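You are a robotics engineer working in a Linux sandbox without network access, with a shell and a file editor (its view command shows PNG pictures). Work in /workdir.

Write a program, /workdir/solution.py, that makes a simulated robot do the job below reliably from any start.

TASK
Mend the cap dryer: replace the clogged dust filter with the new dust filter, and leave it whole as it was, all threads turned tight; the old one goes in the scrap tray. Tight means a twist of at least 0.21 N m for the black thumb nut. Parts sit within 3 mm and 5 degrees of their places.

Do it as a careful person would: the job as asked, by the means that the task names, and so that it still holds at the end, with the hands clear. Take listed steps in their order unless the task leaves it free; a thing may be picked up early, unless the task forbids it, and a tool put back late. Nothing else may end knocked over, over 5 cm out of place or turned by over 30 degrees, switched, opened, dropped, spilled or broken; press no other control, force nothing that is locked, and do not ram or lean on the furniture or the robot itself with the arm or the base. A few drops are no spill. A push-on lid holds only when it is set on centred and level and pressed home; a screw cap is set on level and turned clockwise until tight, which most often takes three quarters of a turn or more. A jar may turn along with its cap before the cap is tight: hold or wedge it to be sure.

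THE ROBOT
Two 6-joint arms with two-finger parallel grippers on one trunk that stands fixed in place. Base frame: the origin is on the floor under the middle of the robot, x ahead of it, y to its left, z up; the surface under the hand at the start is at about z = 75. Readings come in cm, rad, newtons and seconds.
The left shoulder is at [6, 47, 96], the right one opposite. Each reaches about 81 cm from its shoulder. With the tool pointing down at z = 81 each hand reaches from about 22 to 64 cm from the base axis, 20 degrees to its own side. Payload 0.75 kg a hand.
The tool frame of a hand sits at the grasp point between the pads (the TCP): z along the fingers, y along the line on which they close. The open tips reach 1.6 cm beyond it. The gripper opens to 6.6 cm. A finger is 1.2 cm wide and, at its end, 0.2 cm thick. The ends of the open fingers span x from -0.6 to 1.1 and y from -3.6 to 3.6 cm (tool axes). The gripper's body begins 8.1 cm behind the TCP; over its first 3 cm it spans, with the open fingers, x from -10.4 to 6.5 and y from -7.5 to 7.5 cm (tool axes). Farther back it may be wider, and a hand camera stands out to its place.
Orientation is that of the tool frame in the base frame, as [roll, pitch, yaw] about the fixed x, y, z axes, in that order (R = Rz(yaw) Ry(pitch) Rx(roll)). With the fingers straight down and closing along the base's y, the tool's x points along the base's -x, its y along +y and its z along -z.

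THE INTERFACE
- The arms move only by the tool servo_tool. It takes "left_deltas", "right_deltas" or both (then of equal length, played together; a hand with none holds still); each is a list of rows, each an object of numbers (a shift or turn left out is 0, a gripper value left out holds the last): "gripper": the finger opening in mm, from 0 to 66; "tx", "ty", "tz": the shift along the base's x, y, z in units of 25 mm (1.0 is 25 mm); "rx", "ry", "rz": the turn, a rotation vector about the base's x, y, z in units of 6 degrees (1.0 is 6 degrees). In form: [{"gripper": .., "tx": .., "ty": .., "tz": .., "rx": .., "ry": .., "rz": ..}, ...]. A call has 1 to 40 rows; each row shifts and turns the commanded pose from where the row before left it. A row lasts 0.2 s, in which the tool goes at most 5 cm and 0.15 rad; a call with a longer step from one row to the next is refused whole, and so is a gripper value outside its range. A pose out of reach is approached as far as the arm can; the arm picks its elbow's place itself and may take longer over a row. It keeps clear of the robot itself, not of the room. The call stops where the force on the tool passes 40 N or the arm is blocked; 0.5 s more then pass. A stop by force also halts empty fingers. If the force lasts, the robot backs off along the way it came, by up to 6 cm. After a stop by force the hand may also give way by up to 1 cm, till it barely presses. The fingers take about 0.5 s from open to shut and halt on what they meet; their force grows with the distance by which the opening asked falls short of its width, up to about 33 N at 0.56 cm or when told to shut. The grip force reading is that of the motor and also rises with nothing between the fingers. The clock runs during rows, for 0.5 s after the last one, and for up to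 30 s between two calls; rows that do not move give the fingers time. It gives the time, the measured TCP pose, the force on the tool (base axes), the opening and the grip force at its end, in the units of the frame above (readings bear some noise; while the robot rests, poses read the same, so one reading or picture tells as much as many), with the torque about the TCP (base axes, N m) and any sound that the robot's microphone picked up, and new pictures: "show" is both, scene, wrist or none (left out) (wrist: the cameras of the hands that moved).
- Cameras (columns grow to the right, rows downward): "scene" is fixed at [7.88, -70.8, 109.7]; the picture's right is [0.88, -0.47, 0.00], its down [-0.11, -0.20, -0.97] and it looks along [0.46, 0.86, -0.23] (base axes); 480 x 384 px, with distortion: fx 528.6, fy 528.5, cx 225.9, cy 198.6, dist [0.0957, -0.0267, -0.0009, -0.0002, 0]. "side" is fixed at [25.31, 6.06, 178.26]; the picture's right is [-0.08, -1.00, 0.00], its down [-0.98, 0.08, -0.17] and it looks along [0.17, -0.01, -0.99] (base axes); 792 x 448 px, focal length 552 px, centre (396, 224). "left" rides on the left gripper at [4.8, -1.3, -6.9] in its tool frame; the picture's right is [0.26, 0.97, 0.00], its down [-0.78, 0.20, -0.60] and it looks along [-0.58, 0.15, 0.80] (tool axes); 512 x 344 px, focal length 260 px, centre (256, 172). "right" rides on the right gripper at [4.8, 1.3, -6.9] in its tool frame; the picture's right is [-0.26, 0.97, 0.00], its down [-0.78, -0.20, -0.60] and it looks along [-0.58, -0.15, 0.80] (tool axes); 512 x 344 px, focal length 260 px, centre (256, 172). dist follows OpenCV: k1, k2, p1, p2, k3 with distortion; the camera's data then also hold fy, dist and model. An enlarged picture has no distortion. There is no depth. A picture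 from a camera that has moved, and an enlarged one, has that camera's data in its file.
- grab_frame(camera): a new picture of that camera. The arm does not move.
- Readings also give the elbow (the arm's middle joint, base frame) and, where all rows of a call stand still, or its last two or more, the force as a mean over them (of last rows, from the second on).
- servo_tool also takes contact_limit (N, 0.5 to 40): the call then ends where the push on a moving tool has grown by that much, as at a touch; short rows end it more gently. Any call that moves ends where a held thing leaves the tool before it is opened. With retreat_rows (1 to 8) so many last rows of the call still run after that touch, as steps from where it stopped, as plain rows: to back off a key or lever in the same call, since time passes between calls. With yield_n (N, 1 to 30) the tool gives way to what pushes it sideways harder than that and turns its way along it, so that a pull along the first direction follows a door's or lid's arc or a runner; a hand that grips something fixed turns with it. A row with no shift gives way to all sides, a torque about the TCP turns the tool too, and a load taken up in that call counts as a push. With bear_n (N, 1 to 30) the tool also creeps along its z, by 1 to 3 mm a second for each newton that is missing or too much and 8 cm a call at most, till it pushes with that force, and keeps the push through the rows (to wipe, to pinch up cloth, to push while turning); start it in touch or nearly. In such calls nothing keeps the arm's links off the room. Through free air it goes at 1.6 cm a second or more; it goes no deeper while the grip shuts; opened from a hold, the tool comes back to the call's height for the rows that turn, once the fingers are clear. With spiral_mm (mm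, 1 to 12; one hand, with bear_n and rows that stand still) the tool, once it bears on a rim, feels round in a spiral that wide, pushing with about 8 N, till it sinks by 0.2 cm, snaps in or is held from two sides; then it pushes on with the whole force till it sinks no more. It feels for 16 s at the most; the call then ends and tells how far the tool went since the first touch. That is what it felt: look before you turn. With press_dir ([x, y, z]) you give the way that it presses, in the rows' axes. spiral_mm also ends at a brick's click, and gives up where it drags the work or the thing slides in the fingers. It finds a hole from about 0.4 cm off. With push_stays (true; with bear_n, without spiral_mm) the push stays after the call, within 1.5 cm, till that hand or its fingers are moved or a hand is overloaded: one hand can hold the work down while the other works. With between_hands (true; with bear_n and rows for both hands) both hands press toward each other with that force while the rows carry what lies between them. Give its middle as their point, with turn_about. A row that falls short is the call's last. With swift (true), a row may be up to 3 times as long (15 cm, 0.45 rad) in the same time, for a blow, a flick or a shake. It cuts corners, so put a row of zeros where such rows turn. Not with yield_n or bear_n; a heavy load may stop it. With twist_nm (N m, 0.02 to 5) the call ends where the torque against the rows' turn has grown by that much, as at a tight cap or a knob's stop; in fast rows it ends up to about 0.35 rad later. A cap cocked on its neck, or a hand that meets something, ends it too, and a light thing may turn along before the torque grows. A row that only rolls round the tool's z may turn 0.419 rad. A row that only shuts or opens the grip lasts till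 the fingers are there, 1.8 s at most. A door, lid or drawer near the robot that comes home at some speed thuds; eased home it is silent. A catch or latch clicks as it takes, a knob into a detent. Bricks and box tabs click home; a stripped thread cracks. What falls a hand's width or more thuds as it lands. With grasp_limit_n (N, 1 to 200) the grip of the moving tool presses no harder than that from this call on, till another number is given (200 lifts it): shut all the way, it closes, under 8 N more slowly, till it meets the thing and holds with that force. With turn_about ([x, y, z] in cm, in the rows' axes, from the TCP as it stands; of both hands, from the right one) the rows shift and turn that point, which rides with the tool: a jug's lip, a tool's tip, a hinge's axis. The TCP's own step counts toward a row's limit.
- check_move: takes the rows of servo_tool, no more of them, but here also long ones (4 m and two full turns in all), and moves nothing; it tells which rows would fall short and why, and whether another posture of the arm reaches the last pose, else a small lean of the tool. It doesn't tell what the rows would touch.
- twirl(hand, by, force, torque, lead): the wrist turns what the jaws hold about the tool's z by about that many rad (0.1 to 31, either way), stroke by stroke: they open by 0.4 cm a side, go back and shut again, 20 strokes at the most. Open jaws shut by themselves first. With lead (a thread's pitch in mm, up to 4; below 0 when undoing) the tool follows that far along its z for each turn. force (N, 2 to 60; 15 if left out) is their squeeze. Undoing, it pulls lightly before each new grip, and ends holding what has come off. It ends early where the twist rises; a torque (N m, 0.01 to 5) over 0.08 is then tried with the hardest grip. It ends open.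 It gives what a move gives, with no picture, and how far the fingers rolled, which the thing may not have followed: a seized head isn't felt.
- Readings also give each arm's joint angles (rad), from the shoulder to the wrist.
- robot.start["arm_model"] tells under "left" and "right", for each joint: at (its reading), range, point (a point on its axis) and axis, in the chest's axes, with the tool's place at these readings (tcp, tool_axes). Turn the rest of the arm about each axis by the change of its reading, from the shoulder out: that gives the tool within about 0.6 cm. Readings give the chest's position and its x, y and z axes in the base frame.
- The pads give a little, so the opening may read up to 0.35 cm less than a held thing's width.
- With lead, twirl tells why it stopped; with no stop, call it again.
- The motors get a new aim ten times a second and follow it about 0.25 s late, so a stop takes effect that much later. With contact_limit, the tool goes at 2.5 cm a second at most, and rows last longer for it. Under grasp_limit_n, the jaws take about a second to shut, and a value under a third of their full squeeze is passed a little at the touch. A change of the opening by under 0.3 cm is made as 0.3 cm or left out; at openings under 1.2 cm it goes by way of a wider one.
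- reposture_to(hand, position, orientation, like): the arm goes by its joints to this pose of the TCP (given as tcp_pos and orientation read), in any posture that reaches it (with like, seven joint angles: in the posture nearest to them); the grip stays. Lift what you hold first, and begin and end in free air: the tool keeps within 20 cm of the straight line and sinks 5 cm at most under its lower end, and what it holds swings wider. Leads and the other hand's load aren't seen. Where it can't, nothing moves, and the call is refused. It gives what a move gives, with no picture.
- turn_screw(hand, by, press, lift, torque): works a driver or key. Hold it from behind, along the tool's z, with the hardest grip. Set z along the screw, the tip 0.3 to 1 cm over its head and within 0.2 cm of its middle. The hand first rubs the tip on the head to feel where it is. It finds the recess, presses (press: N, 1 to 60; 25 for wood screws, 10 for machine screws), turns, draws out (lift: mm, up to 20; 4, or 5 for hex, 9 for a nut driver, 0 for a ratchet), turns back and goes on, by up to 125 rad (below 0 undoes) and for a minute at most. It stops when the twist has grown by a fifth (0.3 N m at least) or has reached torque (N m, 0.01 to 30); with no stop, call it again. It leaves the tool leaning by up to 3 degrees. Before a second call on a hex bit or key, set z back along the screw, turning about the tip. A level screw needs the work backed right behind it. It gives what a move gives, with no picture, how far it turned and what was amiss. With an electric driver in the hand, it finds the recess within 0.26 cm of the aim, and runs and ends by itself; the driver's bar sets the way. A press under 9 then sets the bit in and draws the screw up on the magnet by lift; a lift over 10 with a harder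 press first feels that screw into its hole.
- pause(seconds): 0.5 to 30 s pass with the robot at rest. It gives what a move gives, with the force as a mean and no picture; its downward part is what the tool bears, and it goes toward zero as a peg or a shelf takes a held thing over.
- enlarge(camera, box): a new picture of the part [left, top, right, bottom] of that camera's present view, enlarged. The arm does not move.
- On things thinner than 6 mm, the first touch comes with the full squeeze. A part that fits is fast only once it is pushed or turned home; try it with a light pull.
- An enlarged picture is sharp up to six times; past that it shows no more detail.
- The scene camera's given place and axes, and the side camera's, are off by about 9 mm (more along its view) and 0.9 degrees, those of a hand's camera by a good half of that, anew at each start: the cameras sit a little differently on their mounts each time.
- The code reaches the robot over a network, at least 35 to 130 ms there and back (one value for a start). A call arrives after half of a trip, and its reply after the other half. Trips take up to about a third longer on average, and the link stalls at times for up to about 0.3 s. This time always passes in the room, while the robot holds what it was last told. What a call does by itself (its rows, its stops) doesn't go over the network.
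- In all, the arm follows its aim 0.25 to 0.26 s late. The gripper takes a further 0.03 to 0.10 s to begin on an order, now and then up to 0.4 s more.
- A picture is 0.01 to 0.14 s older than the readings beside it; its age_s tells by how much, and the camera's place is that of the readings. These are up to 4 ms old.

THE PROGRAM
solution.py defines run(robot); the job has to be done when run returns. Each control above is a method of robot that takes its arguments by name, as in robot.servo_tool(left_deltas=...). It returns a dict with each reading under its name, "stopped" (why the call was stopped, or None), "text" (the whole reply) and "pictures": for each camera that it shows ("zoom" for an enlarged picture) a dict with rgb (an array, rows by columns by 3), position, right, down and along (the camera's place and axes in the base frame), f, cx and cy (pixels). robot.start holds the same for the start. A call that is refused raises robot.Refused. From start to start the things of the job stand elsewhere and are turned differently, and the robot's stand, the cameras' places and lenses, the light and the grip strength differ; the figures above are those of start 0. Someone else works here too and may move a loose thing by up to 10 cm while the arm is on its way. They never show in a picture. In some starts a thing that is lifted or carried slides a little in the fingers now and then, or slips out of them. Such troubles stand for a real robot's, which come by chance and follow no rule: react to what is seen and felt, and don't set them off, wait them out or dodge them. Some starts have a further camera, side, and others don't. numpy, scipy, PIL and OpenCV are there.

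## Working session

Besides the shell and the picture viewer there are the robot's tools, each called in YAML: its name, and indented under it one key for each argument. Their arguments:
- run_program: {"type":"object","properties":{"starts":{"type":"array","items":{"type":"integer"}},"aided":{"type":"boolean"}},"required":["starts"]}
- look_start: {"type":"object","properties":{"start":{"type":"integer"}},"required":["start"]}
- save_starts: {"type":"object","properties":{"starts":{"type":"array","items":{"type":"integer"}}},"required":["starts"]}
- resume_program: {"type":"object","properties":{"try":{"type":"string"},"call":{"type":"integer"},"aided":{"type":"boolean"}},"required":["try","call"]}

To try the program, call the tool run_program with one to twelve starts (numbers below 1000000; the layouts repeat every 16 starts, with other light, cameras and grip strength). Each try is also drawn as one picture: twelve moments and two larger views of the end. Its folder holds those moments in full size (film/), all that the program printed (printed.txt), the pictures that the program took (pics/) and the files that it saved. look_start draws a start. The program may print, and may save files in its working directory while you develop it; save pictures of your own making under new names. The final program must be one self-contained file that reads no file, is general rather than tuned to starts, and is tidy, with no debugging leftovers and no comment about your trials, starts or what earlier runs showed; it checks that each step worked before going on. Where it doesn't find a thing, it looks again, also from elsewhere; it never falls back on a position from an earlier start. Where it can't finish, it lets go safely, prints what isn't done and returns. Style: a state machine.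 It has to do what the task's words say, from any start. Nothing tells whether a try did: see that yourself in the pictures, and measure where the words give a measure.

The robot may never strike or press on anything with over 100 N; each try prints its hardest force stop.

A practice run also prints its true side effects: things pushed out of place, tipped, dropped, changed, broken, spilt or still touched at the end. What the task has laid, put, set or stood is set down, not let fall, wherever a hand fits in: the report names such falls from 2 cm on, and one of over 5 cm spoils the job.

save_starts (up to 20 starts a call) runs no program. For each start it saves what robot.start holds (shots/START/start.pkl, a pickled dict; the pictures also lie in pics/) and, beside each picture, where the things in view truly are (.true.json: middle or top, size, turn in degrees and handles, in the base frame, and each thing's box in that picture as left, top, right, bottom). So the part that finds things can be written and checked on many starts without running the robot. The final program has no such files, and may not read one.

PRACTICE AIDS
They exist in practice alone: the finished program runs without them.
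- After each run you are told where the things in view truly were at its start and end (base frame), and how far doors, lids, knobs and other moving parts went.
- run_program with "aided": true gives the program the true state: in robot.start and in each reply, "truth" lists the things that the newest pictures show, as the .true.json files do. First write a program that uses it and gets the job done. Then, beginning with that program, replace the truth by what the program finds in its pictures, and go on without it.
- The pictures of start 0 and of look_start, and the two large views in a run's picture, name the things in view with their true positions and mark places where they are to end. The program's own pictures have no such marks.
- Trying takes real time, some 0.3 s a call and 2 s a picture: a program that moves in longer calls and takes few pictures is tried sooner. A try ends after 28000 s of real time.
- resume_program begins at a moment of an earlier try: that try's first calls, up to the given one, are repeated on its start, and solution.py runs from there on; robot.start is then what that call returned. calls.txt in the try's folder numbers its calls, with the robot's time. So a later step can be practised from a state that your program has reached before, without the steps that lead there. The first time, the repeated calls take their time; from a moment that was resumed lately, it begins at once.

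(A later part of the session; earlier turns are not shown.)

```bash
cd /workdir; cat src/j_job.py
```

```text
# ---------------------------------------------------------------- the job

TIGHT = 0.21        # N m, as the task asks
TIGHT_AIM = 0.32
ALL_TURNS = around(36)[:18]   # the base, the hood and the tray look the same turned half round
LOOKOUTS = ((40, 16), (45, -8), (34, 26), (48, -18), (48, 12), (32, 0))


class State(enum.Enum):
    """Each state is run by the method of Job with its name, which gives the next state."""

    (SURVEY, CHOOSE, UNSCREW, PLAN, APPROACH, GRASP, LIFT, CARRY, SET_DOWN, SEAT, RELEASE, SCREW, TIGHTEN,
     RECOVER, SEARCH, GIVE_UP, FINISH, END) = range(18)


def teal_spots(view):
    """Pixels in the middle of the view's teal patches, the largest first."""
    mask = ((view.tones[..., 1] < -2.0) & (view.tones[..., 2] < -0.8)).astype(np.uint8)
    _, _, stats, middles = cv2.connectedComponentsWithStats(mask)
    areas = stats[1:, cv2.CC_STAT_AREA]
    return [middles[1 + k] + 0.5 for k in np.argsort(-areas)[:4] if areas[k] > 60]


def redness(view, tones):
    return np.where((tones[:, 1] > 2.0) & (tones[:, 2] > 0.9), 1.0, -1.0)


def levelled(T, z=BOARD_TOP):
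    return upright(T[0, 3], T[1, 3], z, yaw_of(T))


class Job:
    def __init__(self, robot):
        self.robot, self.arms = robot, [Arm(robot, "left"), Arm(robot, "right")]
        self.belief = Belief(self.arms)
        self.bench = bench = Bench(self.belief)
        self.planner = Planner(bench)
        outer = [bench.cage, *bench.nuts, bench.hood, bench.guard, bench.charcoal]
        self.steps = ([(part, Site.BOARD) for part in outer] + [(bench.clogged, Site.TRAY)]
                      + [(part, Site.DRYER) for part in [bench.fresh] + outer[::-1]])
        self.state, self.troubles, self.last_trouble = State.SURVEY, 0, ""
        self.arm = self.arms[1]
        self.hold = self.site = self.taker = self.target = self.stroke = None

    def run(self):
        while self.state is not State.END:
            try:
                self.state = getattr(self, self.state.name.lower())()
            except (Trouble, self.robot.Refused) as trouble:
                self.troubles, self.last_trouble = self.troubles + 1, str(trouble)
                self.state = State.RECOVER if self.troubles < 9 else State.GIVE_UP

    @property
    def part(self):
        return self.steps[0][0]

    # ------------------------------------------------------------ moving about

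    def travel(self, goal, opening=None):
        arm, holding = self.arm, self.steps and self.part.site is Site.HAND
        load = (self.part, self.hold) if holding else ()
        for T in self.planner.route(arm, goal, max(arm.opening, opening or 0), *load):
            arm.go(T, 2.0 if holding else 3.0, opening)

    def rest(self):
        self.travel(shift(28, 42 * self.arm.side, BOARD_TOP + 34) @ pointing_down(math.pi, 0.1))

    def use(self, arm):
        if self.arm is not arm:
            self.rest()
        self.arm = arm

    def look_from_above(self, point, height, used):
        used.append(self.planner.viewpoint(self.arm, np.array([point[0], point[1], BOARD_TOP]), height, used))
        self.travel(used[-1], WIDE_OPEN)
        if not self.arm.calibrated:
            self.arm.calibrate()
        return self.arm.look()

    # ------------------------------------------------------------ seeing

    def sight_dryer(self, view, radius=0.0, turns=(0.0,), but=None):
        solids, others = self.bench.dryer_model(but)
        if self.part.site is Site.HAND:
            others.append(Placed(self.part.solids, self.arm.T @ self.hold))
        return self.belief.sight(self.arm, view, solids, others, radius, turns)

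    def find_dryer(self, view):
        """Find the dryer for the first time, by the teal knob of its cage."""
        bench, fits = self.bench, []
        solids = [BASE] + [Placed(part.solids, part.seat) for part in (bench.cage, bench.hood, *bench.nuts)]
        knob = bench.cage.seat[2, 3] + bench.cage.top - 0.5
        for pixel in teal_spots(view):
            guess = shift(*view.on_level(pixel, BOARD_TOP + knob)[:2], BOARD_TOP)
            spread = self.belief.spread_at(self.arm, guess[:3, 3]) + spread_of(0.6, 0.6, 0.2, 0.01, 0.01, 0.05)
            for start in scan(view, [BASE], guess, 3.5, ALL_TURNS, keep=3):
                start = nudged(start, np.r_[0, 0, 0, np.cross(UP, twist_between(start, guess)[:3]) / knob])
                near = locate(view, solids, start, 0.2 * spread)[0]
                fits.append(fit_edges(view, solids, near.T, guess @ spin("z", yaw_of(near.T)), spread))
        best = max(fits, key=lambda fit: fit.merit, default=None)
        if best and best.holds(0.5, 120):
            self.belief.dryer = levelled(best.T)
            if not self.belief.take_in(self.arm, view, solids, (), best.T):
                self.belief.dryer = None

    def find_loose(self, view, part, guess, radius):
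        """The fit of a part that stands within radius of guess, or None."""
        bench = self.bench
        spread = spread_of(0.5, 0.5, 0.35, 0.03, 0.03, 0.1)
        turns = (0.0,) if part.round else wrap(ALL_TURNS, math.pi)
        for fit in locate(view, part.solids, guess, spread, bench.screens(part), radius, turns):
            room = min(thing.distance(fit.T[:3, 3] + 0.3 * UP) for thing in bench.obstacles(part, tray=False))
            if fit.holds(0.5, 20) and room > 0.8 * part.hull[0].radius:
                return fit
        return None

    def find_tray(self, views, guess, radius):
        others = [Placed(part.hull, self.bench.pose_of(part)) for part in self.bench.standing()]
        if self.part.site is Site.HAND:
            others.append(Placed(self.part.hull, self.arm.T @ self.hold))
        tray, cover = find_patch(views, redness, TRAY[0].half[:2], levelled(guess, BOARD_TOP + 2), radius,
                                 wrap(ALL_TURNS[:9], math.pi / 2), others)
        if cover > 0.4:
            self.bench.tray = levelled(tray)
        return cover > 0.4

    def find_board(self, views):
        """The board is the patch that has the colour round the dryer's foot."""
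        things = [Placed([BASE], self.bench.dryer), Placed(Cage.hull, self.bench.pose_of(self.bench.cage))]
        ring = apply(self.bench.dryer, np.c_[13 * np.cos(around(90)), 9 * np.sin(around(90)), np.zeros(90)])
        colours = {view: np.median(view.sample(view.project(ring[view.shows(ring, things)])[0][None])[0], axis=0)
                   for view in views if view.shows(ring, things).sum() > 10}

        def likeness(view, tones):
            return np.where(np.linalg.norm((tones - colours[view])[:, 1:], axis=1) < 0.6, 1.0, -1.0)

        board, cover = find_patch(colours, likeness, BOARD_HALF, shift(42, 5, BOARD_TOP), 18.0,
                                  span(-0.12, 0.12, 0.02), things)
        return board if cover > 0.5 else None

    def sits_right(self, view, part):
        """Whether the view shows the part on its seat."""
        seat = self.bench.dryer @ part.seat
        spread = spread_of(0.3, 0.3, 0.3, 0.04, 0.04, 0.05)
        fit = locate(view, part.solids, seat, spread, self.bench.screens(part), 0.8)[0]
        off = twist_between(seat, fit.T)
        return fit.holds(0.45, 15) and norm(off[:3]) < 0.35 and norm(off[3:5]) < 0.08

    def observe(self, radius):
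        """Look at the part where it lies. Gives how far it is from where it was thought to be."""
        part, before, view = self.part, self.bench.pose_of(self.part), self.arm.look()
        if part.site is Site.DRYER:
            found = self.sight_dryer(view, radius)
        else:
            found = self.find_loose(view, part, levelled(before) if part.site is Site.BOARD else before, radius)
            part.pose = found.T if found else before
        if not found:
            raise Trouble("the %s isn't where it was" % part.name)
        moved = twist_between(before, self.bench.pose_of(part))
        return norm(moved[:3]) + 8 * abs(moved[5])

    def inspect_hold(self):
        """Look at how the part sits in the fingers, and give the view."""
        arm, part, view = self.arm, self.part, self.arm.look()
        if abs(arm.opening - part.width) > 0.45:
            raise Trouble("the %s isn't in the fingers" % part.name)
        held, across = arm.T @ self.hold, arm.T[:3, 1]
        swing = np.r_[np.cross(across, held[:3, 3] - apply(arm.T, PADS)), across]
        spread = spread_of(0.25, 0.25, 0.25, 0.02, 0.02, 0.06) + np.outer(swing, swing) * 0.12 ** 2
        best = locate(view, part.solids, held, spread, radius=0.8)[0]
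        for angle in (0.15, -0.15, 0.3, -0.3, 0.5, -0.5):
            if best.share < 0.6:
                swung = arm.T @ shift(*PADS) @ spin("y", angle) @ shift(*-PADS) @ self.hold
                best = max(best, locate(view, part.solids, swung, spread, radius=0.8)[0], key=lambda fit: fit.merit)
        if not best.holds(0.4, 15):
            raise Trouble("the %s can't be made out in the fingers" % part.name)
        self.hold = inv(arm.T) @ best.T
        return view

    # ------------------------------------------------------------ states: taking stock

    def survey(self):
        bench, views, used = self.bench, {arm: [] for arm in self.arms}, {arm: [] for arm in self.arms}
        for arm in self.arms:
            arm.go(self.planner.raised(arm, arm.T, BOARD_TOP + 30)[1], 2.0)
        for k, point in enumerate(LOOKOUTS):
            self.use(self.arms[k % 2])
            for _ in range(2):
                aim = point if bench.dryer is None or views[self.arm] else bench.dryer[:2, 3]
                view = self.look_from_above(aim, 38.0, used[self.arm])
                if bench.dryer is None:
                    self.find_dryer(view)
                if bench.dryer is not None and self.sight_dryer(view, 3.0):
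                    views[self.arm].append(view)
            if all(views[arm] and arm.calibrated for arm in self.arms) and self.take_stock(sum(views.values(), [])):
                return State.CHOOSE
        self.last_trouble = "the dryer, the new filter or the tray can't be found"
        return State.GIVE_UP

    def take_stock(self, views):
        bench, board = self.bench, self.find_board(views)
        if board is None or not self.find_tray(views, board, 34.0):
            return False
        fits = [self.find_loose(view, bench.fresh, board, 32.0) for view in views]
        fits = [fit for fit in fits if fit and fit.holds(0.5, 40)]
        if fits:
            bench.fresh.pose = max(fits, key=lambda fit: fit.merit).T
            bench.board, bench.fresh.site = board, Site.BOARD
        return bool(fits)

    def choose(self):
        part, site = self.steps[0]
        on_stud = isinstance(part, Nut) and part.site is Site.DRYER
        if part.site is site and (not on_stud or part.tight):
            self.steps, self.troubles = self.steps[1:], 0
            return State.CHOOSE if self.steps else State.FINISH
        if on_stud and site is Site.DRYER:
            return State.SCREW
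        return State.UNSCREW if on_stud and part.threaded else State.PLAN

    # ------------------------------------------------------------ states: moving a part

    def plan(self):
        arm, self.hold, self.site, self.taker = self.planner.transfer(self.arms, *self.steps[0], self.arm)
        self.use(arm)
        return State.APPROACH

    def grasp_pose(self, rise=0.0):
        return shift(z=rise) @ self.bench.pose_of(self.part) @ inv(self.hold)

    def approach(self):
        part, arm = self.part, self.arm
        over = part.top - part.grip + 1.5
        self.travel(self.planner.above(arm, self.grasp_pose(), over + 3.0, part.gape), part.gape)
        if self.observe(3.5) > 2.0:
            return State.PLAN
        arm.go(self.planner.above(arm, self.grasp_pose(), over, part.gape), 1.0)
        return State.GRASP if self.observe(2.0) < 1.0 else State.PLAN

    def grasp(self):
        part, arm, bench = self.part, self.arm, self.bench
        arm.align(self.grasp_pose(part.top - part.grip + 1.0), 0.25, 2)
        arm.creep(self.grasp_pose(0.2))
        if self.observe(1.0) > 0.6:
            raise Trouble("the %s has moved" % part.name)
        arm.align(self.grasp_pose(), 0.1, 3)
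        before = arm.T
        arm.grip(0.0)
        if abs(arm.opening - part.width) > 0.35:
            raise Trouble("the fingers missed the %s" % part.name)
        self.hold = inv(before) @ bench.pose_of(part)
        return State.LIFT

    def lift(self):
        part, arm, bench = self.part, self.arm, self.bench
        start, site, part.pose = arm.T, part.site, bench.pose_of(part)
        part.site, on_stud = Site.HAND, isinstance(part, Nut) and site is Site.DRYER
        free = arm.pull(shift(z=0.8) @ start, 2 if on_stud else 4)
        if free and on_stud:
            arm.go(shift(z=1.4) @ start, 0.5)
            free = self.sight_dryer(arm.look())
        if not free:
            arm.go(start, 0.5)
            part.site = site
            if on_stud:
                part.threaded = True
            raise Trouble("the %s doesn't come off" % part.name)
        arm.go(shift(z=bench.lift_from(part, part.pose, site)) @ start, 0.5)
        if site is Site.DRYER:
            self.belief.loosen(0.15, 0.015)
        self.inspect_hold()
        return State.CARRY

    def carry(self):
        part, arm, planner = self.part, self.arm, self.planner
        cost, self.target = planner.placing(arm, part, self.hold, self.site, *planner.places(part, self.site, self.taker))
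        if not np.isfinite(cost):
            if self.site is Site.BOARD:
                raise Trouble("there is no place for the %s" % part.name)
            self.site = Site.BOARD
            return State.CARRY
        if self.site is Site.DRYER:
            self.travel(planner.peek(arm, part, self.hold, self.target))
            self.target = inv(self.bench.dryer) @ self.target
            return State.SEAT
        self.travel(shift(z=self.bench.lift_from(part, self.target, self.site)) @ self.target @ inv(self.hold))
        return State.SET_DOWN

    def set_down(self):
        part, arm, bench = self.part, self.arm, self.bench
        view = self.inspect_hold()
        if self.site is Site.TRAY:
            if not self.find_tray([view], bench.tray, 12.0):
                raise Trouble("the tray isn't where it was")
            if norm((bench.tray - self.target)[:2, 3]) > 1.0:
                return State.CARRY
        arm.creep(shift(z=0.7) @ self.target @ inv(self.hold))
        arm.press_down(3.0)
        if (arm.T @ self.hold)[2, 3] > self.target[2, 3] + 0.7:
            raise Trouble("something is under the %s" % part.name)
        return State.RELEASE

    def seat(self):
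        part, arm, bench = self.part, self.arm, self.bench

        def at(height):
            return bench.dryer @ shift(z=height - part.seat[2, 3]) @ self.target @ inv(self.hold)

        def seated():
            return (inv(bench.dryer) @ arm.T @ self.hold)[2, 3] < part.seat[2, 3] + 0.3

        if not self.sight_dryer(self.inspect_hold(), 2.5):
            raise Trouble("the dryer can't be made out")
        arm.go(at(part.clear), 1.0)
        arm.align(at(part.clear), 0.15, 2)
        arm.creep(at(part.entry + 0.7))
        self.sight_dryer(self.inspect_hold())
        arm.align(at(part.entry + 0.3), 0.06)
        if not isinstance(part, Nut):
            arm.press_down(3.0)
        if not seated():
            arm.press_down(4.0, spiral_mm=4)
        self.belief.loosen(0.1, 0.01)
        if not seated():
            raise Trouble("the %s doesn't find its seat" % part.name)
        return State.RELEASE

    def let_go(self):
        arm, part = self.arm, self.part
        arm.grip(part.gape)
        arm.creep(shift(z=part.top - part.grip + 1.0) @ arm.T)

    def release(self):
        part, arm = self.part, self.arm
        part.site, part.pose = self.site, arm.T @ self.hold
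        self.let_go()
        arm.go(self.planner.above(arm, arm.T, 2.0, part.gape), 1.5)
        if part.site is Site.DRYER:
            view = arm.look()
            if not (self.sight_dryer(view, 1.5) and self.sits_right(view, part)):
                raise Trouble("the %s doesn't sit right" % part.name)
        else:
            self.observe(1.5)
        return State.CHOOSE

    # ------------------------------------------------------------ states: the nuts

    def stroke_pose(self, height, roll=0.0):
        """The tool round the nut with its foot at that height."""
        return self.bench.dryer @ shift(z=height - Nut.tight_z) @ self.stroke @ spin("z", roll)

    def straddle(self):
        """Bring the open fingers round the nut. Gives the sweep of a stroke."""
        nut = self.part
        arm, self.stroke, sweep = self.planner.strokes(self.arms, nut, self.arm)
        self.use(arm)
        height = nut.seat[2, 3]
        self.travel(self.planner.above(arm, self.stroke_pose(height), 4.0, NUT_GAPE), NUT_GAPE)
        self.observe(3.0)
        arm.go(self.planner.above(arm, self.stroke_pose(height), 1.8, NUT_GAPE), 1.0)
        self.observe(1.0)
        arm.align(self.stroke_pose(height + 1.3), 0.2, 2)
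        arm.creep(self.stroke_pose(height + 0.2))
        arm.align(self.stroke_pose(height), 0.1, 3)
        return sweep

    def wind(self, turns, sweep, force, heights, **options):
        """Stroke the nut round by so many turns, following it between two heights. Gives why that stopped."""
        batches = math.ceil(2 * math.pi * turns / abs(3 * sweep))
        for height in np.linspace(*heights, batches):
            self.arm.go(self.stroke_pose(height, -sweep / 2), 0.5, urge=0.3)
            stopped = self.arm.strokes(3, sweep, NUT_GAPE, force, **options)
            if stopped:
                self.arm.grip(NUT_GAPE)
                return stopped
        return None

    def wrench(self, way, limit):
        """Grip the nut hard and turn it in small steps up to the limit. Gives the highest twist and the last."""
        arm, nut = self.arm, self.part
        arm.align(self.stroke_pose(nut.tight_z, -0.35 * way) @ shift(x=-PADS[0]), 0.1, 3)
        arm.play([arm.roll(0.06 * way)] * 2)
        friction, twists = max(way * arm.twist, 0.03), [0.0]
        arm.grip(0.0)
        width = arm.opening
        while len(twists) < 10 and twists[-1] < limit and arm.opening > width - 0.15:
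            if arm.play([arm.roll(0.05 * way)]):
                break
            twists.append(way * arm.twist - friction)
        arm.grip(NUT_GAPE)
        return max(twists), twists[-1]

    def unscrew(self):
        nut = self.part
        sweep = self.straddle()
        if nut.tight or self.troubles > 1:
            self.wind(0.35, -0.4, FIRM_GRIP, (nut.tight_z, nut.tight_z))
        turns = 1.4 * nut.thread_turns if nut.tight else 2.5
        nut.tight = False
        for heights in ((nut.seat[2, 3], nut.loose_z - 0.2), (nut.loose_z - 0.2, nut.loose_z)):
            self.wind(turns / 2, -sweep, 8.0, heights)
        nut.threaded = False
        nut.lies_at(nut.loose_z)
        self.leave_nut()
        return State.CHOOSE

    def leave_nut(self):
        self.belief.loosen(0.3, 0.025)
        self.arm.go(self.stroke_pose(self.part.seat[2, 3]), 0.5)
        self.arm.creep(self.stroke_pose(self.part.seat[2, 3] + 1.5))

    def screw(self):
        nut = self.part
        sweep = self.straddle()
        if not nut.threaded:
            self.wind(1.0, min(sweep, 0.8), 8.0, (nut.loose_z, nut.loose_z - 0.1))
            self.wind(nut.thread_turns - 1.5, sweep, 8.0, (nut.loose_z - 0.1, nut.tight_z + 0.1))
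            nut.threaded = True
            nut.lies_at(nut.tight_z)
        self.wind(4.0, sweep, 16.0, (nut.tight_z, nut.tight_z), twist_nm=0.1)
        return State.TIGHTEN

    def tighten(self):
        nut, best = self.part, 0.0
        for _ in range(5):
            self.belief.loosen(0.2, 0.02)
            self.arm.go(self.stroke_pose(nut.tight_z + 0.2), 0.5)
            self.observe(1.0)
            twist = self.wrench(1, TIGHT_AIM)[0]
            best = max(best, twist)
            if twist >= TIGHT_AIM - 0.03 or twist < 0.1:
                break
        self.leave_nut()
        if best < TIGHT + 0.03:
            raise Trouble("the %s isn't tight yet" % nut.name)
        view = self.arm.look()
        if not (self.sight_dryer(view, 1.5) and self.sits_right(view, nut)):
            raise Trouble("the %s binds before it is down" % nut.name)
        nut.tight = True
        return State.CHOOSE

    # ------------------------------------------------------------ states: when something has gone wrong

    def recover(self):
        part, arm, bench = self.part, self.arm, self.bench
        if bench.board is None:
            return State.SURVEY
        if part.site is Site.HAND:
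            part.pose = arm.T @ self.hold
            if abs(arm.opening - part.width) < 0.45:
                over_dryer = norm((part.pose - bench.dryer @ part.seat)[:2, 3]) < 1.5
                rise = bench.lift_from(part, part.pose, Site.DRYER) if over_dryer else 1.5
                arm.creep(shift(z=min(rise, max(1.0, BOARD_TOP + part.clear - part.pose[2, 3]))) @ arm.T)
                if self.troubles % 3 == 0:
                    self.site = Site.BOARD
                self.inspect_hold()
                return State.CARRY
            part.site = Site.ASTRAY
        arm.grip(max(arm.opening, part.gape))
        arm.move(self.planner.above(arm, arm.T, part.top - part.grip + 2.0, part.gape), 0.5, contact_limit=20)
        return State.SEARCH

    def search(self):
        part, bench, used = self.part, self.bench, []
        last = bench.pose_of(part)
        for height, radius in ((24.0, 11.0), (30.0, 14.0), (36.0, 22.0), (38.0, 30.0)):
            view = self.look_from_above(last[:2, 3], max(height, last[2, 3] - BOARD_TOP + part.top + 14), used)
            seen = self.sight_dryer(view, 11.0, wrap(ALL_TURNS, math.pi), but=part)
            if seen and part.site in (Site.DRYER, Site.ASTRAY) and self.sits_right(view, part):
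                part.site = Site.DRYER
                return State.CHOOSE
            fit = self.find_loose(view, part, levelled(last), radius)
            if fit:
                part.pose = fit.T
                in_tray = Placed(TRAY, bench.tray).distance(part.pose[:3, 3] + UP) < 0
                part.site = Site.TRAY if in_tray else Site.BOARD
                return State.CHOOSE
        self.last_trouble = "the %s can't be found" % part.name
        return State.GIVE_UP

    def give_up(self):
        left = ["%s to the %s" % (part.name, site.name.lower()) for part, site in self.steps]
        print("Stopped, because %s. Not done: %s." % (self.last_trouble, "; ".join(left)))
        try:
            if self.part.site is Site.HAND:
                self.site, self.taker = Site.BOARD, self.arm
                self.carry()
                self.arm.creep(shift(z=0.8) @ self.target @ inv(self.hold))
        except (Trouble, self.robot.Refused):
            pass
        try:
            if self.part.site is Site.HAND:
                for _ in range(3):
                    self.arm.press_down(2.0)
                self.part.site, self.part.pose = Site.ASTRAY, self.arm.T @ self.hold
            self.let_go()
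            self.rest()
        except (Trouble, self.robot.Refused):
            pass
        return State.END

    def finish(self):
        print("The new dust filter is in, the dryer is whole with both nuts tight, and the old filter is in the tray.")
        try:
            self.rest()
        except (Trouble, self.robot.Refused):
            pass
        return State.END


def run(robot):
    Job(robot).run()
```

```bash
cd /workdir; cat src/f_arm.py src/g_belief.py
```

```text
# ---------------------------------------------------------------- one arm

FRICTION_BAND = np.array([0.002, 0.013, 0.003, 0.002, 0.002, 0.002])   # how far each joint trails its command
WIDE_OPEN = 6.6
FIRM_GRIP = 40.0


def row_of(twist, opening):
    steps = np.r_[twist[:3] / 2.5, np.degrees(twist[3:]) / 6]
    row = dict(zip(("tx", "ty", "tz", "rx", "ry", "rz"), map(float, steps)))
    if opening is not None:
        row["gripper"] = float(np.clip(10 * opening, 0, 66))
    return row


class Arm:
    """Moves the tool to true poses: the readings are corrected by the estimated joint offsets."""

    def __init__(self, robot, name):
        self.robot, self.name, self.side = robot, name, 1 if name == "left" else -1
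        self.chain = Chain(robot.start["arm_model"][name], np.array(robot.start["chest position"], float))
        self.lens, self.mount, self.calibrated = robot.start["pictures"][name], nominal_mount(self.side), False
        self.body = body_points(self.side)
        self.offsets, self.slack, self.travel = np.zeros((3, 6))
        self.q = np.array(robot.start[name + "_joint angles"], float)[MOVING]
        self.take_readings(robot.start)

    def take_readings(self, reply):
        def read(name):
            return np.array(reply[self.name + "_" + name], float)

        self.reading = pose(read("tcp_pos"), Rotation.from_euler("xyz", read("orientation")).as_matrix())
        q = read("joint angles")[MOVING]
        self.jacobian = self.chain.jacobian(q)
        q += np.clip(self.joint_step(twist_between(self.chain.forward(q), self.reading)), -0.005, 0.005)
        self.travel = self.travel + np.abs(q - self.q)
        self.q, self.opening = q, float(read("gripper_width"))
        self.force, self.twist = read("contact_force"), -float(read("moment") @ self.reading[:3, 2])

    def joint_step(self, twist):
        return np.linalg.lstsq(self.jacobian, twist, rcond=1e-4)[0]

    @property
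    def posture(self):
        return self.q + self.offsets

    @property
    def T(self):
        return self.chain.forward(self.posture)

    def miss(self, T):
        return twist_between(self.T, T)

    def play(self, twists, opening=None, **options):
        """Run rows, keeping track of how far each joint's command lies beyond it. Gives why they stopped."""
        openings = opening if isinstance(opening, list) else [opening] * len(twists)
        for k in range(0, len(twists), 40):
            part, before, command = twists[k:k + 40], self.q, self.reading
            rows = [row_of(twist, gap) for twist, gap in zip(part, openings[k:])]
            reply = self.robot.servo_tool(**{self.name + "_deltas": rows}, **options)
            self.take_readings(reply)
            if reply["stopped"]:
                self.slack = np.zeros(6)
                return reply["stopped"]
            for twist in part:
                command = nudged(command, twist)
            moved = self.q - before
            slack = self.slack + self.joint_step(twist_between(self.reading, command))
            self.slack = np.where(np.abs(moved) > 0.03, np.sign(moved) * FRICTION_BAND,
                                  np.clip(slack, -FRICTION_BAND, FRICTION_BAND))
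        return None

    def move(self, T, step=3.0, opening=None, urge=1.0, **options):
        """One move to the true pose T in rows of at most step, allowing for the joints' friction."""
        goal = self.chain.solve(T)
        if norm(twist_between(self.chain.forward(goal), T)[:3]) > 0.1:
            raise Trouble("a pose is out of the %s arm's reach" % self.name)
        change = goal - self.posture
        lead = urge * np.clip(change / 0.003, -1, 1) * FRICTION_BAND
        poses = self.chain.path(self.posture, goal, step)
        first = twist_between(poses[0], self.chain.forward(self.q + self.slack))
        last = twist_between(poses[-1], self.chain.forward(self.q + change + lead))
        poses = [nudged(P, first + (last - first) * k / (len(poses) - 1)) for k, P in enumerate(poses)]
        return self.play([twist_between(P, Q) for P, Q in zip(poses, poses[1:])], opening, **options)

    def go(self, T, step=3.0, opening=None, **options):
        stopped = self.move(T, step, opening, **options)
        if stopped:
            raise Trouble(stopped)

    def creep(self, T):
        """A slow move that ends at a bump."""
        self.go(T, 0.5, contact_limit=20)

    def align(self, T, within, tries=6):
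        for _ in range(tries):
            miss = self.miss(T)
            if norm(miss[:2]) < within and abs(miss[2]) < 0.12 and norm(miss[3:]) < 0.015:
                break
            self.go(T, 0.5)

    def pull(self, T, tries):
        """Rise to T, a little harder with each try. Gives whether the tool came along."""
        for _ in range(tries):
            self.go(T, 0.5)
            if self.miss(T)[2] < 0.45:
                return True
        return False

    def press_down(self, force, **options):
        """Sink until the tool bears on something."""
        for _ in range(1 if options else 12):
            height = self.T[2, 3]
            self.play([STILL] * 8, bear_n=force, press_dir=[0, 0, -1], **options)
            self.slack = np.zeros(6)
            if height - self.T[2, 3] < 0.12:
                break

    def grip(self, opening, force=FIRM_GRIP):
        return self.play([STILL], opening, grasp_limit_n=force)

    def roll(self, angle):
        return np.r_[0, 0, 0, angle * self.reading[:3, 2]]

    def strokes(self, count, sweep, gape, force, **options):
        """Shut, roll by sweep, open and roll back, count times."""
        k = math.ceil(abs(sweep) / 0.4)
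        out, back = [STILL] + [self.roll(sweep / k)] * k + [STILL], [STILL] + [self.roll(-sweep / k)] * k + [STILL]
        openings = [0.0] * len(out) + [gape] * len(back)
        return self.play((out + back) * count, openings * count, grasp_limit_n=force, **options)

    def picture(self):
        self.play([STILL])
        return self.robot.grab_frame(camera=self.name)["pictures"][self.name]

    def camera_at(self, T, opening):
        return Camera(self.lens, T @ self.mount, [finger_screen(T, opening)])

    def look(self):
        view = View(self.picture(), None)
        self.place_view(view)
        return view

    def place_view(self, view):
        view.T, view.screens = self.T @ self.mount, [finger_screen(self.T, self.opening)]

    def calibrate(self):
        """Find how the camera sits, from the fingers at two openings."""
        shots = []
        for opening in (3.0, WIDE_OPEN):
            self.grip(opening)
            shots.append((self.picture(), self.opening))
        fit = fit_mount(shots, nominal_mount(self.side))
        self.mount, self.calibrated = fit.T, fit.holds(0.6)
# ---------------------------------------------------------------- what is believed of the dryer's place and the arms' offsets

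DRIFT = np.array([0.003, 0.004, 0.006, 0.007, 0.007, 0.012])   # of the joint offsets, over a long move


class Belief:
    """A Kalman filter over both arms' joint offsets and the dryer's x, y, z and yaw."""

    def __init__(self, arms):
        self.arms, self.dryer = arms, None
        self.P = spread_of(*[0.02, 0.025, 0.04, 0.04, 0.04, 0.04] * 2, 3.0, 3.0, 0.2, 0.2)
        for arm in arms:   # the offsets turn the hand by degrees, but move its tips by millimetres only
            tool = shift(38, 10 * arm.side, 95) @ pointing_down(math.pi, 0.0)
            block, J = self.block(arm), arm.chain.jacobian(arm.chain.solve(tool))[:3]
            self.P[block, block] = inv(inv(self.P[block, block]) + J.T @ J / 0.4 ** 2)

    def block(self, arm):
        k = 6 * self.arms.index(arm)
        return slice(k, k + 6)

    def loosen(self, distance, turn):
        self.P[12:, 12:] += spread_of(distance, distance, 0, turn)

    def slopes(self, arm, point):
        """How a thing at point seems to shift and turn as the arm's offsets change."""
        block = self.block(arm)
        self.P[block, block] += spread_of(*DRIFT * min(norm(arm.travel), 1.0))
        arm.travel = np.zeros(6)
        carry = np.eye(6)
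        carry[:3, 3:] = -skew(point - arm.T[:3, 3])
        H = np.zeros((6, 16))
        H[:, block] = -carry @ arm.jacobian
        return H

    def spread_at(self, arm, point):
        """How far off a thing at point may seem to this arm."""
        H = self.slopes(arm, point)
        return H @ self.P @ H.T

    def prediction(self, arm):
        H = self.slopes(arm, self.dryer[:3, 3])
        H[[0, 1, 2, 5], [12, 13, 14, 15]] = 1
        return H, H @ self.P @ H.T + spread_of(0.02, 0.02, 0.02, 0.001, 0.001, 0.001)

    def sight(self, arm, view, solids, others=(), radius=0.0, turns=(0.0,)):
        """Look for the dryer up to radius from where it is expected, and take in what the view shows."""
        S = self.prediction(arm)[1]
        fit = locate(view, solids, self.dryer, S, others)[0]
        if radius:
            loose = S + spread_of(0.5, 0.5, 0.05, 0.005, 0.005, 0.04)
            other = locate(view, solids, self.dryer, loose, others, radius, turns)[0]
            if other.holds(0.45, 40) and other.merit > 1.15 * fit.merit + 3:
                fit, jump = other, twist_between(self.dryer, other.T)
                if jump @ np.linalg.solve(S, jump) > 16:
                    self.loosen(norm(jump[:2]), jump[5])
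        return self.take_in(arm, view, solids, others, fit.T)

    def take_in(self, arm, view, solids, others, start):
        """Fit the dryer from start and update the belief. Gives whether the view agreed."""
        H, S = self.prediction(arm)
        fit = fit_edges(view, solids, start, self.dryer, S, others, (3, 2))
        if not fit.holds(0.42, 18):
            return False
        change = self.P @ H.T @ np.linalg.solve(S, twist_between(self.dryer, fit.T))
        gain = fit.information @ inv(S @ fit.information + np.eye(6))
        self.P -= self.P @ H.T @ gain @ H @ self.P
        self.P = (self.P + self.P.T) / 2
        for each in self.arms:
            each.offsets = each.offsets + change[self.block(each)]
        self.dryer = nudged(self.dryer, np.r_[change[12:15], 0, 0, change[15]])
        arm.place_view(view)
        return True
```

```bash
cd /workdir; cat src/a_math.py src/b_solids.py src/c_vision.py
```

```text
"""Mend the cap dryer: strip it, scrap the clogged dust filter, fit the new one and build it up again.

Lengths are in cm and angles in rad. Everything is found by fitting models of the parts to the edges in the
hand cameras' pictures; the same pictures correct the arms' joint readings. The job runs as a state machine.
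"""
import enum
import math

import cv2
import numpy as np
from numpy.linalg import inv
from scipy.spatial.transform import Rotation


class Trouble(Exception):
    """A step can't go on as it is."""


# ---------------------------------------------------------------- poses

UP = np.array([0.0, 0.0, 1.0])
STILL = np.zeros(6)


def shift(x=0.0, y=0.0, z=0.0):
    """The pose, or array of poses, that shifts by x, y and z."""
    offset = np.stack(np.broadcast_arrays(x, y, z), axis=-1)
    T = np.zeros(offset.shape[:-1] + (4, 4)) + np.eye(4)
    T[..., :3, 3] = offset
    return T


def spin(axis, angle):
    """The pose, or array of poses, that turns about the axis "x", "y" or "z"."""
    k = "xyz".index(axis)
    i, j = (k + 1) % 3, (k + 2) % 3
    T = np.zeros(np.shape(angle) + (4, 4)) + np.eye(4)
    T[..., i, i] = T[..., j, j] = np.cos(angle)
    T[..., j, i], T[..., i, j] = np.sin(angle), -np.sin(angle)
    return T


def pose(position, rotation):
    T = shift(*position)
    T[:3, :3] = rotation
    return T


def upright(x, y, z, yaw=0.0):
    return shift(x, y, z) @ spin("z", yaw)


def apply(T, points):
    points = np.asarray(points, float)
    if points.ndim == 1:
        return T[..., :3, :3] @ points + T[..., :3, 3]
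    return points @ np.swapaxes(T[..., :3, :3], -1, -2) + T[..., None, :3, 3]


def nudged(T, twist):
    """T shifted by twist[:3] and turned about its own origin by twist[3:], both in the outer axes."""
    return pose(T[:3, 3] + twist[:3], cv2.Rodrigues(np.array(twist[3:], float))[0] @ T[:3, :3])


def twist_between(A, B):
    return np.r_[B[:3, 3] - A[:3, 3], Rotation.from_matrix(B[:3, :3] @ A[:3, :3].T).as_rotvec()]


def yaw_of(T):
    return np.arctan2(T[..., 1, 0], T[..., 0, 0])


def tilt_of(T):
    return math.acos(min(1.0, max(-1.0, T[2, 2])))


def wrap(angle, period=2 * math.pi):
    return (angle + period / 2) % period - period / 2


def norm(v):
    return float(np.linalg.norm(v))


def unit(v):
    return v / np.maximum(np.linalg.norm(v, axis=-1, keepdims=True), 1e-9)


def skew(v):
    return np.array([[0, -v[2], v[1]], [v[2], 0, -v[0]], [-v[1], v[0], 0]])


def around(count):
    return 2 * math.pi * np.arange(count) / count


def grid(*axes):
    return np.stack(np.meshgrid(*axes, indexing="ij"), axis=-1).reshape(-1, len(axes))


def span(low, high, step):
    return np.linspace(low, high, math.ceil((high - low) / step) + 1)


def spread_of(*sigmas):
    return np.diag(np.array(sigmas, float) ** 2)
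# ---------------------------------------------------------------- solids: their outlines, what they hide, how near they are


def line_samples(a, b, outward, step):
    """Rows of point, tangent and outward direction along a straight edge."""
    a, b = np.asarray(a, float), np.asarray(b, float)
    n = max(1, int(norm(b - a) / step))
    points = a + ((np.arange(n) + 0.5) / n)[:, None] * (b - a)
    return np.hstack([points, np.tile(np.r_[unit(b - a), outward], (n, 1))])


def stack(rows):
    return np.vstack(rows) if rows else np.zeros((0, 9))


def carried(T, rows):
    return np.c_[apply(T, rows[:, :3]), rows[:, 3:6] @ T[:3, :3].T, rows[:, 6:] @ T[:3, :3].T]


def crosses_planes(normals, offsets, eye, points):
    """Whether the sight lines to the points pass through the convex region normals . x <= offsets."""
    room = offsets - normals @ eye
    rate = (points - eye) @ normals.T
    rate = np.where(np.abs(rate) < 1e-9, 1e-9, rate)
    reach = room / rate
    enter = np.where(rate < 0, reach, 0.0).max(axis=1)
    leave = np.where(rate > 0, reach, 1.0).min(axis=1)
    return np.maximum(enter, 0.0) < np.minimum(leave, 1.0)


def corner_distance(*beyond):
    """The signed distance from a solid, given how far a point lies beyond each pair of its faces."""
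    return np.sqrt(sum(np.maximum(b, 0) ** 2 for b in beyond)) + np.minimum(np.maximum.reduce(beyond), 0)


class Convex:
    """A convex region that only hides things."""

    def __init__(self, planes):
        planes = np.array(planes, float)
        self.normals, self.offsets = planes[:, :3], planes[:, 3]

    def hides(self, eye, points, grow):
        return crosses_planes(self.normals, self.offsets + grow, eye, points)


class Box:
    """An upright box with rounded edges; with top_only, just the edges of its top show."""

    def __init__(self, half_x, half_y, bottom, top, radius=0.0, x=0.0, y=0.0, top_only=False):
        self.middle = np.array([x, y, (bottom + top) / 2])
        self.half = np.array([half_x, half_y, (top - bottom) / 2])
        self.radius, self.top_only = radius, top_only

    def outline(self, eye, step):
        eye, core, rows, axes = eye - self.middle, self.half - self.radius, [], np.eye(3)
        for k, i, j in ((0, 1, 2), (1, 0, 2), (2, 0, 1)):
            for si, sj in ((-1, -1), (-1, 1), (1, -1), (1, 1)):
                if self.top_only and (k == 2 or sj < 0):
                    continue
                corner = self.middle + si * core[i] * axes[i] + sj * core[j] * axes[j]
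                for a in self.grazing_angles(si * eye[i] - core[i], sj * eye[j] - core[j]):
                    out = si * math.cos(a) * axes[i] + sj * math.sin(a) * axes[j]
                    at = corner + self.radius * out
                    rows.append(line_samples(at - core[k] * axes[k], at + core[k] * axes[k], out, step))
        return stack(rows)

    def grazing_angles(self, u, v):
        """Where round an edge the sight lines from (u, v) graze it."""
        if not self.radius:
            return [0.0] if v > 0 else [math.pi / 2] if u > 0 else []
        half = math.acos(min(1.0, self.radius / math.hypot(u, v)))
        return [a for a in (wrap(math.atan2(v, u) + s * half) for s in (-1, 1)) if 0 <= a <= math.pi / 2]

    def hides(self, eye, points, grow):
        half = self.half - 0.3 * self.radius + grow
        return crosses_planes(np.vstack([np.eye(3), -np.eye(3)]), np.r_[half, half],
                              eye - self.middle, points - self.middle)

    def distance(self, points):
        return corner_distance(*(np.abs(points[..., k] - self.middle[k]) - self.half[k] for k in range(3)))

    def skin(self):
        points = grid(*(span(-h, h, step) for h, step in zip(self.half, (1.7, 1.7, 3.0))))
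        return self.middle + points[(np.abs(points) > self.half - 1e-6).any(axis=1)]


class Ring:
    """A level circle that hides nothing; with near_only, just its near half shows."""

    def __init__(self, radius, z, x=0.0, near_only=False):
        self.radius, self.middle, self.near_only = radius, np.array([x, 0.0, z]), near_only

    def outline(self, eye, step):
        a = around(max(16, int(2 * math.pi * self.radius / step)))
        out = np.c_[np.cos(a), np.sin(a), 0 * a]
        rows = np.c_[self.middle + self.radius * out, np.cross(UP, out), out]
        return rows[out @ (eye - self.middle) >= self.radius] if self.near_only else rows

    def hides(self, eye, points, grow):
        return np.zeros(len(points), bool)


class Cylinder:
    """An upright cylinder; drawn names its edges that show: t(op), s(ides), b(ottom)."""

    def __init__(self, radius, bottom, top, x=0.0, drawn="tsb"):
        self.radius, self.bottom, self.top, self.x, self.drawn = radius, bottom, top, x, drawn

    def outline(self, eye, step):
        rows = [Ring(self.radius, z, self.x, key == "b").outline(eye, step)
                for key, z in (("t", self.top), ("b", self.bottom)) if key in self.drawn]
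        away = math.hypot(eye[0] - self.x, eye[1])
        if "s" in self.drawn and away > 1.1 * self.radius:
            for side in (-1, 1):
                a = math.atan2(eye[1], eye[0] - self.x) + side * math.acos(self.radius / away)
                out = np.array([math.cos(a), math.sin(a), 0.0])
                foot = self.radius * out + (self.x, 0, 0)
                rows.append(line_samples(foot + self.bottom * UP, foot + self.top * UP, out, step))
        return stack(rows)

    def hides(self, eye, points, grow):
        start, way = eye - (self.x, 0, 0), points - eye
        a = np.maximum((way[:, :2] ** 2).sum(axis=1), 1e-9)
        b = way[:, :2] @ start[:2]
        gap = b * b - a * (start[:2] @ start[:2] - (self.radius + grow) ** 2)
        root = np.sqrt(np.maximum(gap, 0))
        rise = np.where(np.abs(way[:, 2]) < 1e-9, 1e-9, way[:, 2])
        s0, s1 = (self.bottom - grow - start[2]) / rise, (self.top + grow - start[2]) / rise
        enter = np.maximum.reduce([(-b - root) / a, np.minimum(s0, s1), np.zeros(len(a))])
        leave = np.minimum.reduce([(-b + root) / a, np.maximum(s0, s1), np.ones(len(a))])
        return (gap > 0) & (enter < leave)

    def distance(self, points):
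        return corner_distance(np.hypot(points[..., 0] - self.x, points[..., 1]) - self.radius,
                               np.abs(points[..., 2] - (self.top + self.bottom) / 2) - (self.top - self.bottom) / 2)

    def skin(self):
        a, z = grid(around(max(8, int(4 * self.radius))), span(self.bottom, self.top, 4.0)).T
        return np.c_[self.x + self.radius * np.cos(a), self.radius * np.sin(a), z]


class Placed:
    """Solids at a pose, which together are a solid again."""

    def __init__(self, solids, T):
        self.solids, self.T, self.back = solids, T, inv(T)

    def outline(self, eye, step):
        return carried(self.T, stack([solid.outline(apply(self.back, eye), step) for solid in self.solids]))

    def hides(self, eye, points, grow):
        return hidden(self.solids, apply(self.back, eye), apply(self.back, points), grow)

    def distance(self, points):
        points = apply(self.back, points)
        return np.minimum.reduce([solid.distance(points) for solid in self.solids])


def hidden(solids, eye, points, grow):
    """Which points lie behind any of the solids."""
    mask = np.zeros(len(points), bool)
    for solid in solids:
        mask |= solid.hides(eye, points, grow)
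    return mask
# ---------------------------------------------------------------- pictures, and fitting solids to their edges


class Camera:
    """A camera at the pose T (right, down, along), with the solids that screen its view."""

    def __init__(self, picture, T, screens=()):
        self.f, self.centre = float(picture["f"]), np.array([picture["cx"], picture["cy"]], float)
        self.size = np.array(picture["rgb"].shape[1::-1], float)
        self.T, self.screens = T, list(screens)

    @property
    def eye(self):
        return self.T[:3, 3]

    def project(self, points):
        local = (np.asarray(points, float) - self.eye) @ self.T[:3, :3]
        depth = np.maximum(local[..., 2:], 0.05)
        return self.f * local[..., :2] / depth + self.centre, depth[..., 0]

    def rays(self, pixels):
        pixels = np.asarray(pixels, float)
        local = np.concatenate([(pixels - self.centre) / self.f, np.ones(pixels.shape[:-1] + (1,))], axis=-1)
        return local @ self.T[:3, :3].T

    def on_level(self, pixels, z):
        rays = self.rays(pixels)
        return self.eye + rays * ((z - self.eye[2]) / np.minimum(rays[..., 2:], -1e-3))

    def inside(self, pixels):
        return ((pixels > 3) & (pixels < self.size - 3)).all(axis=-1)

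    def shows(self, points, others=()):
        pixels, depth = self.project(points)
        return self.inside(pixels) & (depth > 2) & ~hidden(list(others) + self.screens, self.eye, points, 0.1)

    def silhouette(self, thing, spacing=5.0):
        """Samples of the edges that the thing turns to the camera, about so many pixels apart."""
        rows = thing.outline(self.eye, spacing * max(norm(self.eye - thing.T[:3, 3]), 8.0) / self.f)
        return rows[~thing.hides(self.eye, rows[:, :3], -0.04)]

    def outline(self, thing, others=()):
        rows = self.silhouette(thing)
        return rows[self.shows(rows[:, :3], others)]

    def normals(self, rows):
        """Pixels of edge samples, and the edges' outward normals in the picture."""
        pixels = self.project(rows[:, :3])[0]
        along = unit(self.project(rows[:, :3] + 0.01 * rows[:, 3:6])[0] - pixels)
        across = np.c_[-along[:, 1], along[:, 0]]
        outward = self.project(rows[:, :3] + 0.01 * rows[:, 6:9])[0] - pixels
        return pixels, across * np.where((outward * across).sum(axis=1) < 0, -1, 1)[:, None]

    def slopes(self, points, normals, pivot):
        """How the points' pixels move along their normals as the points shift and turn about the pivot."""
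        pixels, depth = self.project(points)
        local = np.c_[self.f * normals, -((pixels - self.centre) * normals).sum(axis=1)] / depth[:, None]
        g = local @ self.T[:3, :3].T
        return np.c_[g, np.cross(points - pivot, g)]

    def expected_spread(self, thing, spread, others=()):
        """The covariance of the thing's twist that a picture from here would leave."""
        rows = self.outline(thing, others)
        J = self.slopes(rows[:, :3], self.normals(rows)[1], thing.T[:3, 3])
        return inv(inv(spread) + 0.1 * J.T @ J)


class View(Camera):
    """A camera with its picture: as lightness and two colour tones, and as a field of edges at twice their angle."""

    def __init__(self, picture, T, screens=()):
        super().__init__(picture, T, screens)
        self.rgb = picture["rgb"]
        r, g, b = cv2.split(np.sqrt(self.rgb.astype(np.float32) + 4))
        light = (r + g + b) / 3
        self.tones = cv2.merge([cv2.GaussianBlur(light, (0, 0), 0.7),
                                cv2.GaussianBlur(10 * (r - b) / light, (0, 0), 1.2),
                                cv2.GaussianBlur(6 * (r + b - 2 * g) / light, (0, 0), 1.2)])
        smooth = cv2.GaussianBlur(self.tones, (0, 0), 1.0)
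        gx, gy = cv2.Sobel(smooth, -1, 1, 0) / 4, cv2.Sobel(smooth, -1, 0, 1) / 4
        xx, xy, yy = (gx * gx).sum(-1), (gx * gy).sum(-1), (gy * gy).sum(-1)
        self.field = np.dstack([xx - yy, 2 * xy]) / (xx + yy + 0.3 ** 2)[..., None]

    def sample(self, pixels, image=None):
        return cv2.remap(self.tones if image is None else image, (pixels - 0.5).astype(np.float32), None,
                         cv2.INTER_LINEAR, borderMode=cv2.BORDER_REPLICATE)

    def nearest_edges(self, pixels, normals, reach, brighter_outside=False):
        """For each sample the offset of the likeliest edge within reach, and that edge's clarity (0 to 1)."""
        offsets = np.arange(-math.ceil(reach) - 1.5, math.ceil(reach) + 1.6, 0.5)
        line = pixels[:, None] + offsets[None, :, None] * normals[:, None]
        along = np.c_[-normals[:, 1], normals[:, 0]][:, None]
        left, middle, right = (self.sample(line + k * along) for k in (-1.5, 0, 1.5))
        tones = (left + middle + right) / 3
        offsets, change = offsets[3:-3], tones[:, 4:] - tones[:, :-4]
        strength = np.maximum(change[..., 0], 0) if brighter_outside else np.linalg.norm(change, axis=-1)
        before, here, after = strength[:, :-2], strength[:, 1:-1], strength[:, 2:]
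        slant = 0.6 * np.linalg.norm(right - left, axis=-1)[:, 3:-3]
        clarity = np.maximum(here ** 2 - slant ** 2, 0) / (here ** 2 + slant ** 2 + 0.45 ** 2)
        merit = np.where((here >= before) & (here > after), clarity, 0) * np.exp(-(offsets / reach) ** 2)
        k, best = np.arange(len(pixels)), merit.argmax(axis=1)
        a, b, c = before[k, best], here[k, best], after[k, best]
        found = offsets[best] + 0.25 * np.clip((a - c) / np.minimum(a - 2 * b + c, -1e-6), -2, 2)
        return found, np.where((merit[k, best] > 0) & (b > 0.2), clarity[k, best], 0.0)

    def agreement(self, points, normals):
        """How well each set of points lies on edges that have these normals."""
        pixels, (nx, ny) = self.project(points)[0], normals.T
        edges = self.sample(pixels, self.field)
        along = np.maximum(edges[..., 0] * (nx * nx - ny * ny) + edges[..., 1] * 2 * nx * ny, 0)
        return ((along - 0.2) * self.inside(pixels)).sum(axis=-1)


class Fit:
    """A fitted pose, with the share and number of edge samples that agree, and what they tell of its twist."""

    def __init__(self, T, share=0.0, count=0, information=np.zeros((6, 6))):
        self.T, self.share, self.count, self.information = T, share, count, information

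    @property
    def merit(self):
        return self.count * (self.share - 0.25)

    def holds(self, share=0.45, count=20):
        return self.share >= share and self.count >= count


def fit_step(measures, reach, offset, weight, T):
    """One robust least-squares step from T, given (slopes, misses, clarity) for each view."""
    J, miss, clarity = (np.concatenate(column) for column in zip(*measures))
    step = STILL
    for scale in (0.6, 0.4, 0.3, 0.25):
        w = clarity / (1 + ((miss - J @ step) / (scale * reach + 0.1)) ** 2) ** 2
        information = J.T @ (J * w[:, None])
        step = np.linalg.solve(information + weight, J.T @ (w * miss) + weight @ offset)
    agree = (np.abs(miss - J @ step) < 1.0) & (clarity > 0.2)
    return Fit(nudged(T, step), float(agree.mean()), int(agree.sum()), information)


def fit_edges(view, solids, start, prior, spread, others=(), reaches=(6, 4, 3, 2, 2)):
    """Fit the solids' pose to the view's edges; spread is the covariance of its twist about prior."""
    fit = Fit(start)
    for reach in reaches:
        rows = view.outline(Placed(solids, fit.T), others)
        if not len(rows):
            return Fit(fit.T)
        pixels, normals = view.normals(rows)
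        measure = (view.slopes(rows[:, :3], normals, fit.T[:3, 3]), *view.nearest_edges(pixels, normals, reach))
        fit = fit_step([measure], reach, twist_between(fit.T, prior), inv(spread), fit.T)
    return fit


def sketch(view, solids, T, others):
    """Unhidden edge samples of the solids, in the picture or not, and their normals."""
    rows = view.silhouette(Placed(solids, T), 7.0)
    rows = rows[~hidden(list(others) + view.screens, view.eye, rows[:, :3], 0.0)]
    return rows[:, :3], view.normals(rows)[1]


def scan(view, solids, guess, radius, turns=(0.0,), others=(), keep=4):
    """The poses, up to radius beside guess and turned by any of turns, whose outlines lie best on edges."""
    step = 2.5 * norm(view.eye - guess[:3, 3]) / view.f
    axis = step * np.arange(-int(radius / step), int(radius / step) + 1)
    moves = grid(axis, axis, [0.0])
    tiles = np.round(moves / 8) * 8
    score = np.zeros((len(turns), len(moves)))
    for tile in np.unique(tiles, axis=0):
        members = (tiles == tile).all(axis=1)
        for k, turn in enumerate(turns):
            points, normals = sketch(view, solids, shift(*tile) @ guess @ spin("z", turn), others)
            if len(points):
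                score[k, members] = view.agreement(points + (moves[members] - tile)[:, None], normals)
    best = score.max(axis=0)
    plane = best.reshape(len(axis), -1)
    peaks = np.flatnonzero(plane >= cv2.dilate(plane, np.ones((5, 5), np.uint8)))
    return [shift(*moves[k]) @ guess @ spin("z", turns[score[:, k].argmax()])
            for k in peaks[np.argsort(-best[peaks])[:keep]]]


def likely_poses(view, solids, guess, spread, others=(), keep=3):
    """Of many poses drawn from the spread about guess, those whose outlines lie best on edges."""
    points, normals = sketch(view, solids, guess, others)
    if not len(points):
        return []
    draws = np.random.default_rng(0).standard_normal((4000, 6)) @ np.linalg.cholesky(spread).T

    def scores(twists):
        moved = points + twists[:, None, :3] + np.cross(twists[:, None, 3:], points - guess[:3, 3])
        return view.agreement(moved, normals)

    twists = 1.3 * draws
    for scale in (0.4, 0.15):
        twists = (twists[np.argsort(-scores(twists))[:8], None] + scale * draws[:1600].reshape(8, -1, 6)).reshape(-1, 6)
    merit = scores(twists).reshape(8, -1)
    best = twists.reshape(8, -1, 6)[np.arange(8), merit.argmax(axis=1)]
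    return [nudged(guess, twist) for twist in best[np.argsort(-merit.max(axis=1))[:keep]]]


def locate(view, solids, guess, spread, others=(), radius=0.0, turns=(0.0,)):
    """Fits of the solids within the spread about guess, and from a scan round it, the best first."""
    fits = [fit_edges(view, solids, start, guess, spread, others)
            for start in [guess] + likely_poses(view, solids, guess, spread, others)]
    if radius:
        fits += [fit_edges(view, solids, start, start, spread, others)
                 for start in scan(view, solids, guess, radius, turns, others)]
    return sorted(fits, key=lambda fit: -fit.merit)


def find_patch(views, likeness, half, guess, radius, turns, others=()):
    """The level rectangle of that half size, near guess, that best covers what has the likeness (1, not -1).

    Gives its pose, and the mean likeness of what is seen of it.
    """
    step, reach = 0.4, radius + norm(half) + 3
    axis = np.arange(-round(reach / step), round(reach / step) + 1) * step
    points = apply(guess, grid(axis, axis, [0.0]))
    votes, seen = np.zeros((2, len(points)))
    for view in views:
        shown = view.shows(points, others)
        pixels = view.project(points[shown])[0].astype(int)
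        votes[shown] += likeness(view, view.tones[pixels[:, 1], pixels[:, 0]])
        seen += shown
    chart = np.c_[votes / np.maximum(seen, 1), seen > 0].reshape(len(axis), len(axis), 2)
    inner, outer = (tuple(2 * round(h / step) + 1 for h in half[::-1] + rim) for rim in (0.0, 2.0))
    away, best = np.hypot(axis[:, None], axis), (-np.inf,)
    for turn in turns:
        back = cv2.getRotationMatrix2D((len(axis) // 2,) * 2, -math.degrees(turn), 1.0)
        turned = cv2.warpAffine(chart, back, chart.shape[:2])
        within, wider = (cv2.boxFilter(turned, -1, size, normalize=False) for size in (inner, outer))
        spilt = (wider - within).sum(axis=-1) / 2
        score = np.where(away < radius, within[..., 0] - spilt - 3 * away, -np.inf)
        i, j = np.unravel_index(score.argmax(), score.shape)
        if score[i, j] > best[0]:
            cover = within[i, j, 0] / max(within[i, j, 1], 0.2 * np.prod(inner))
            best = (score[i, j], guess @ spin("z", turn) @ shift(axis[i], axis[j]), cover)
    return best[1:]
```

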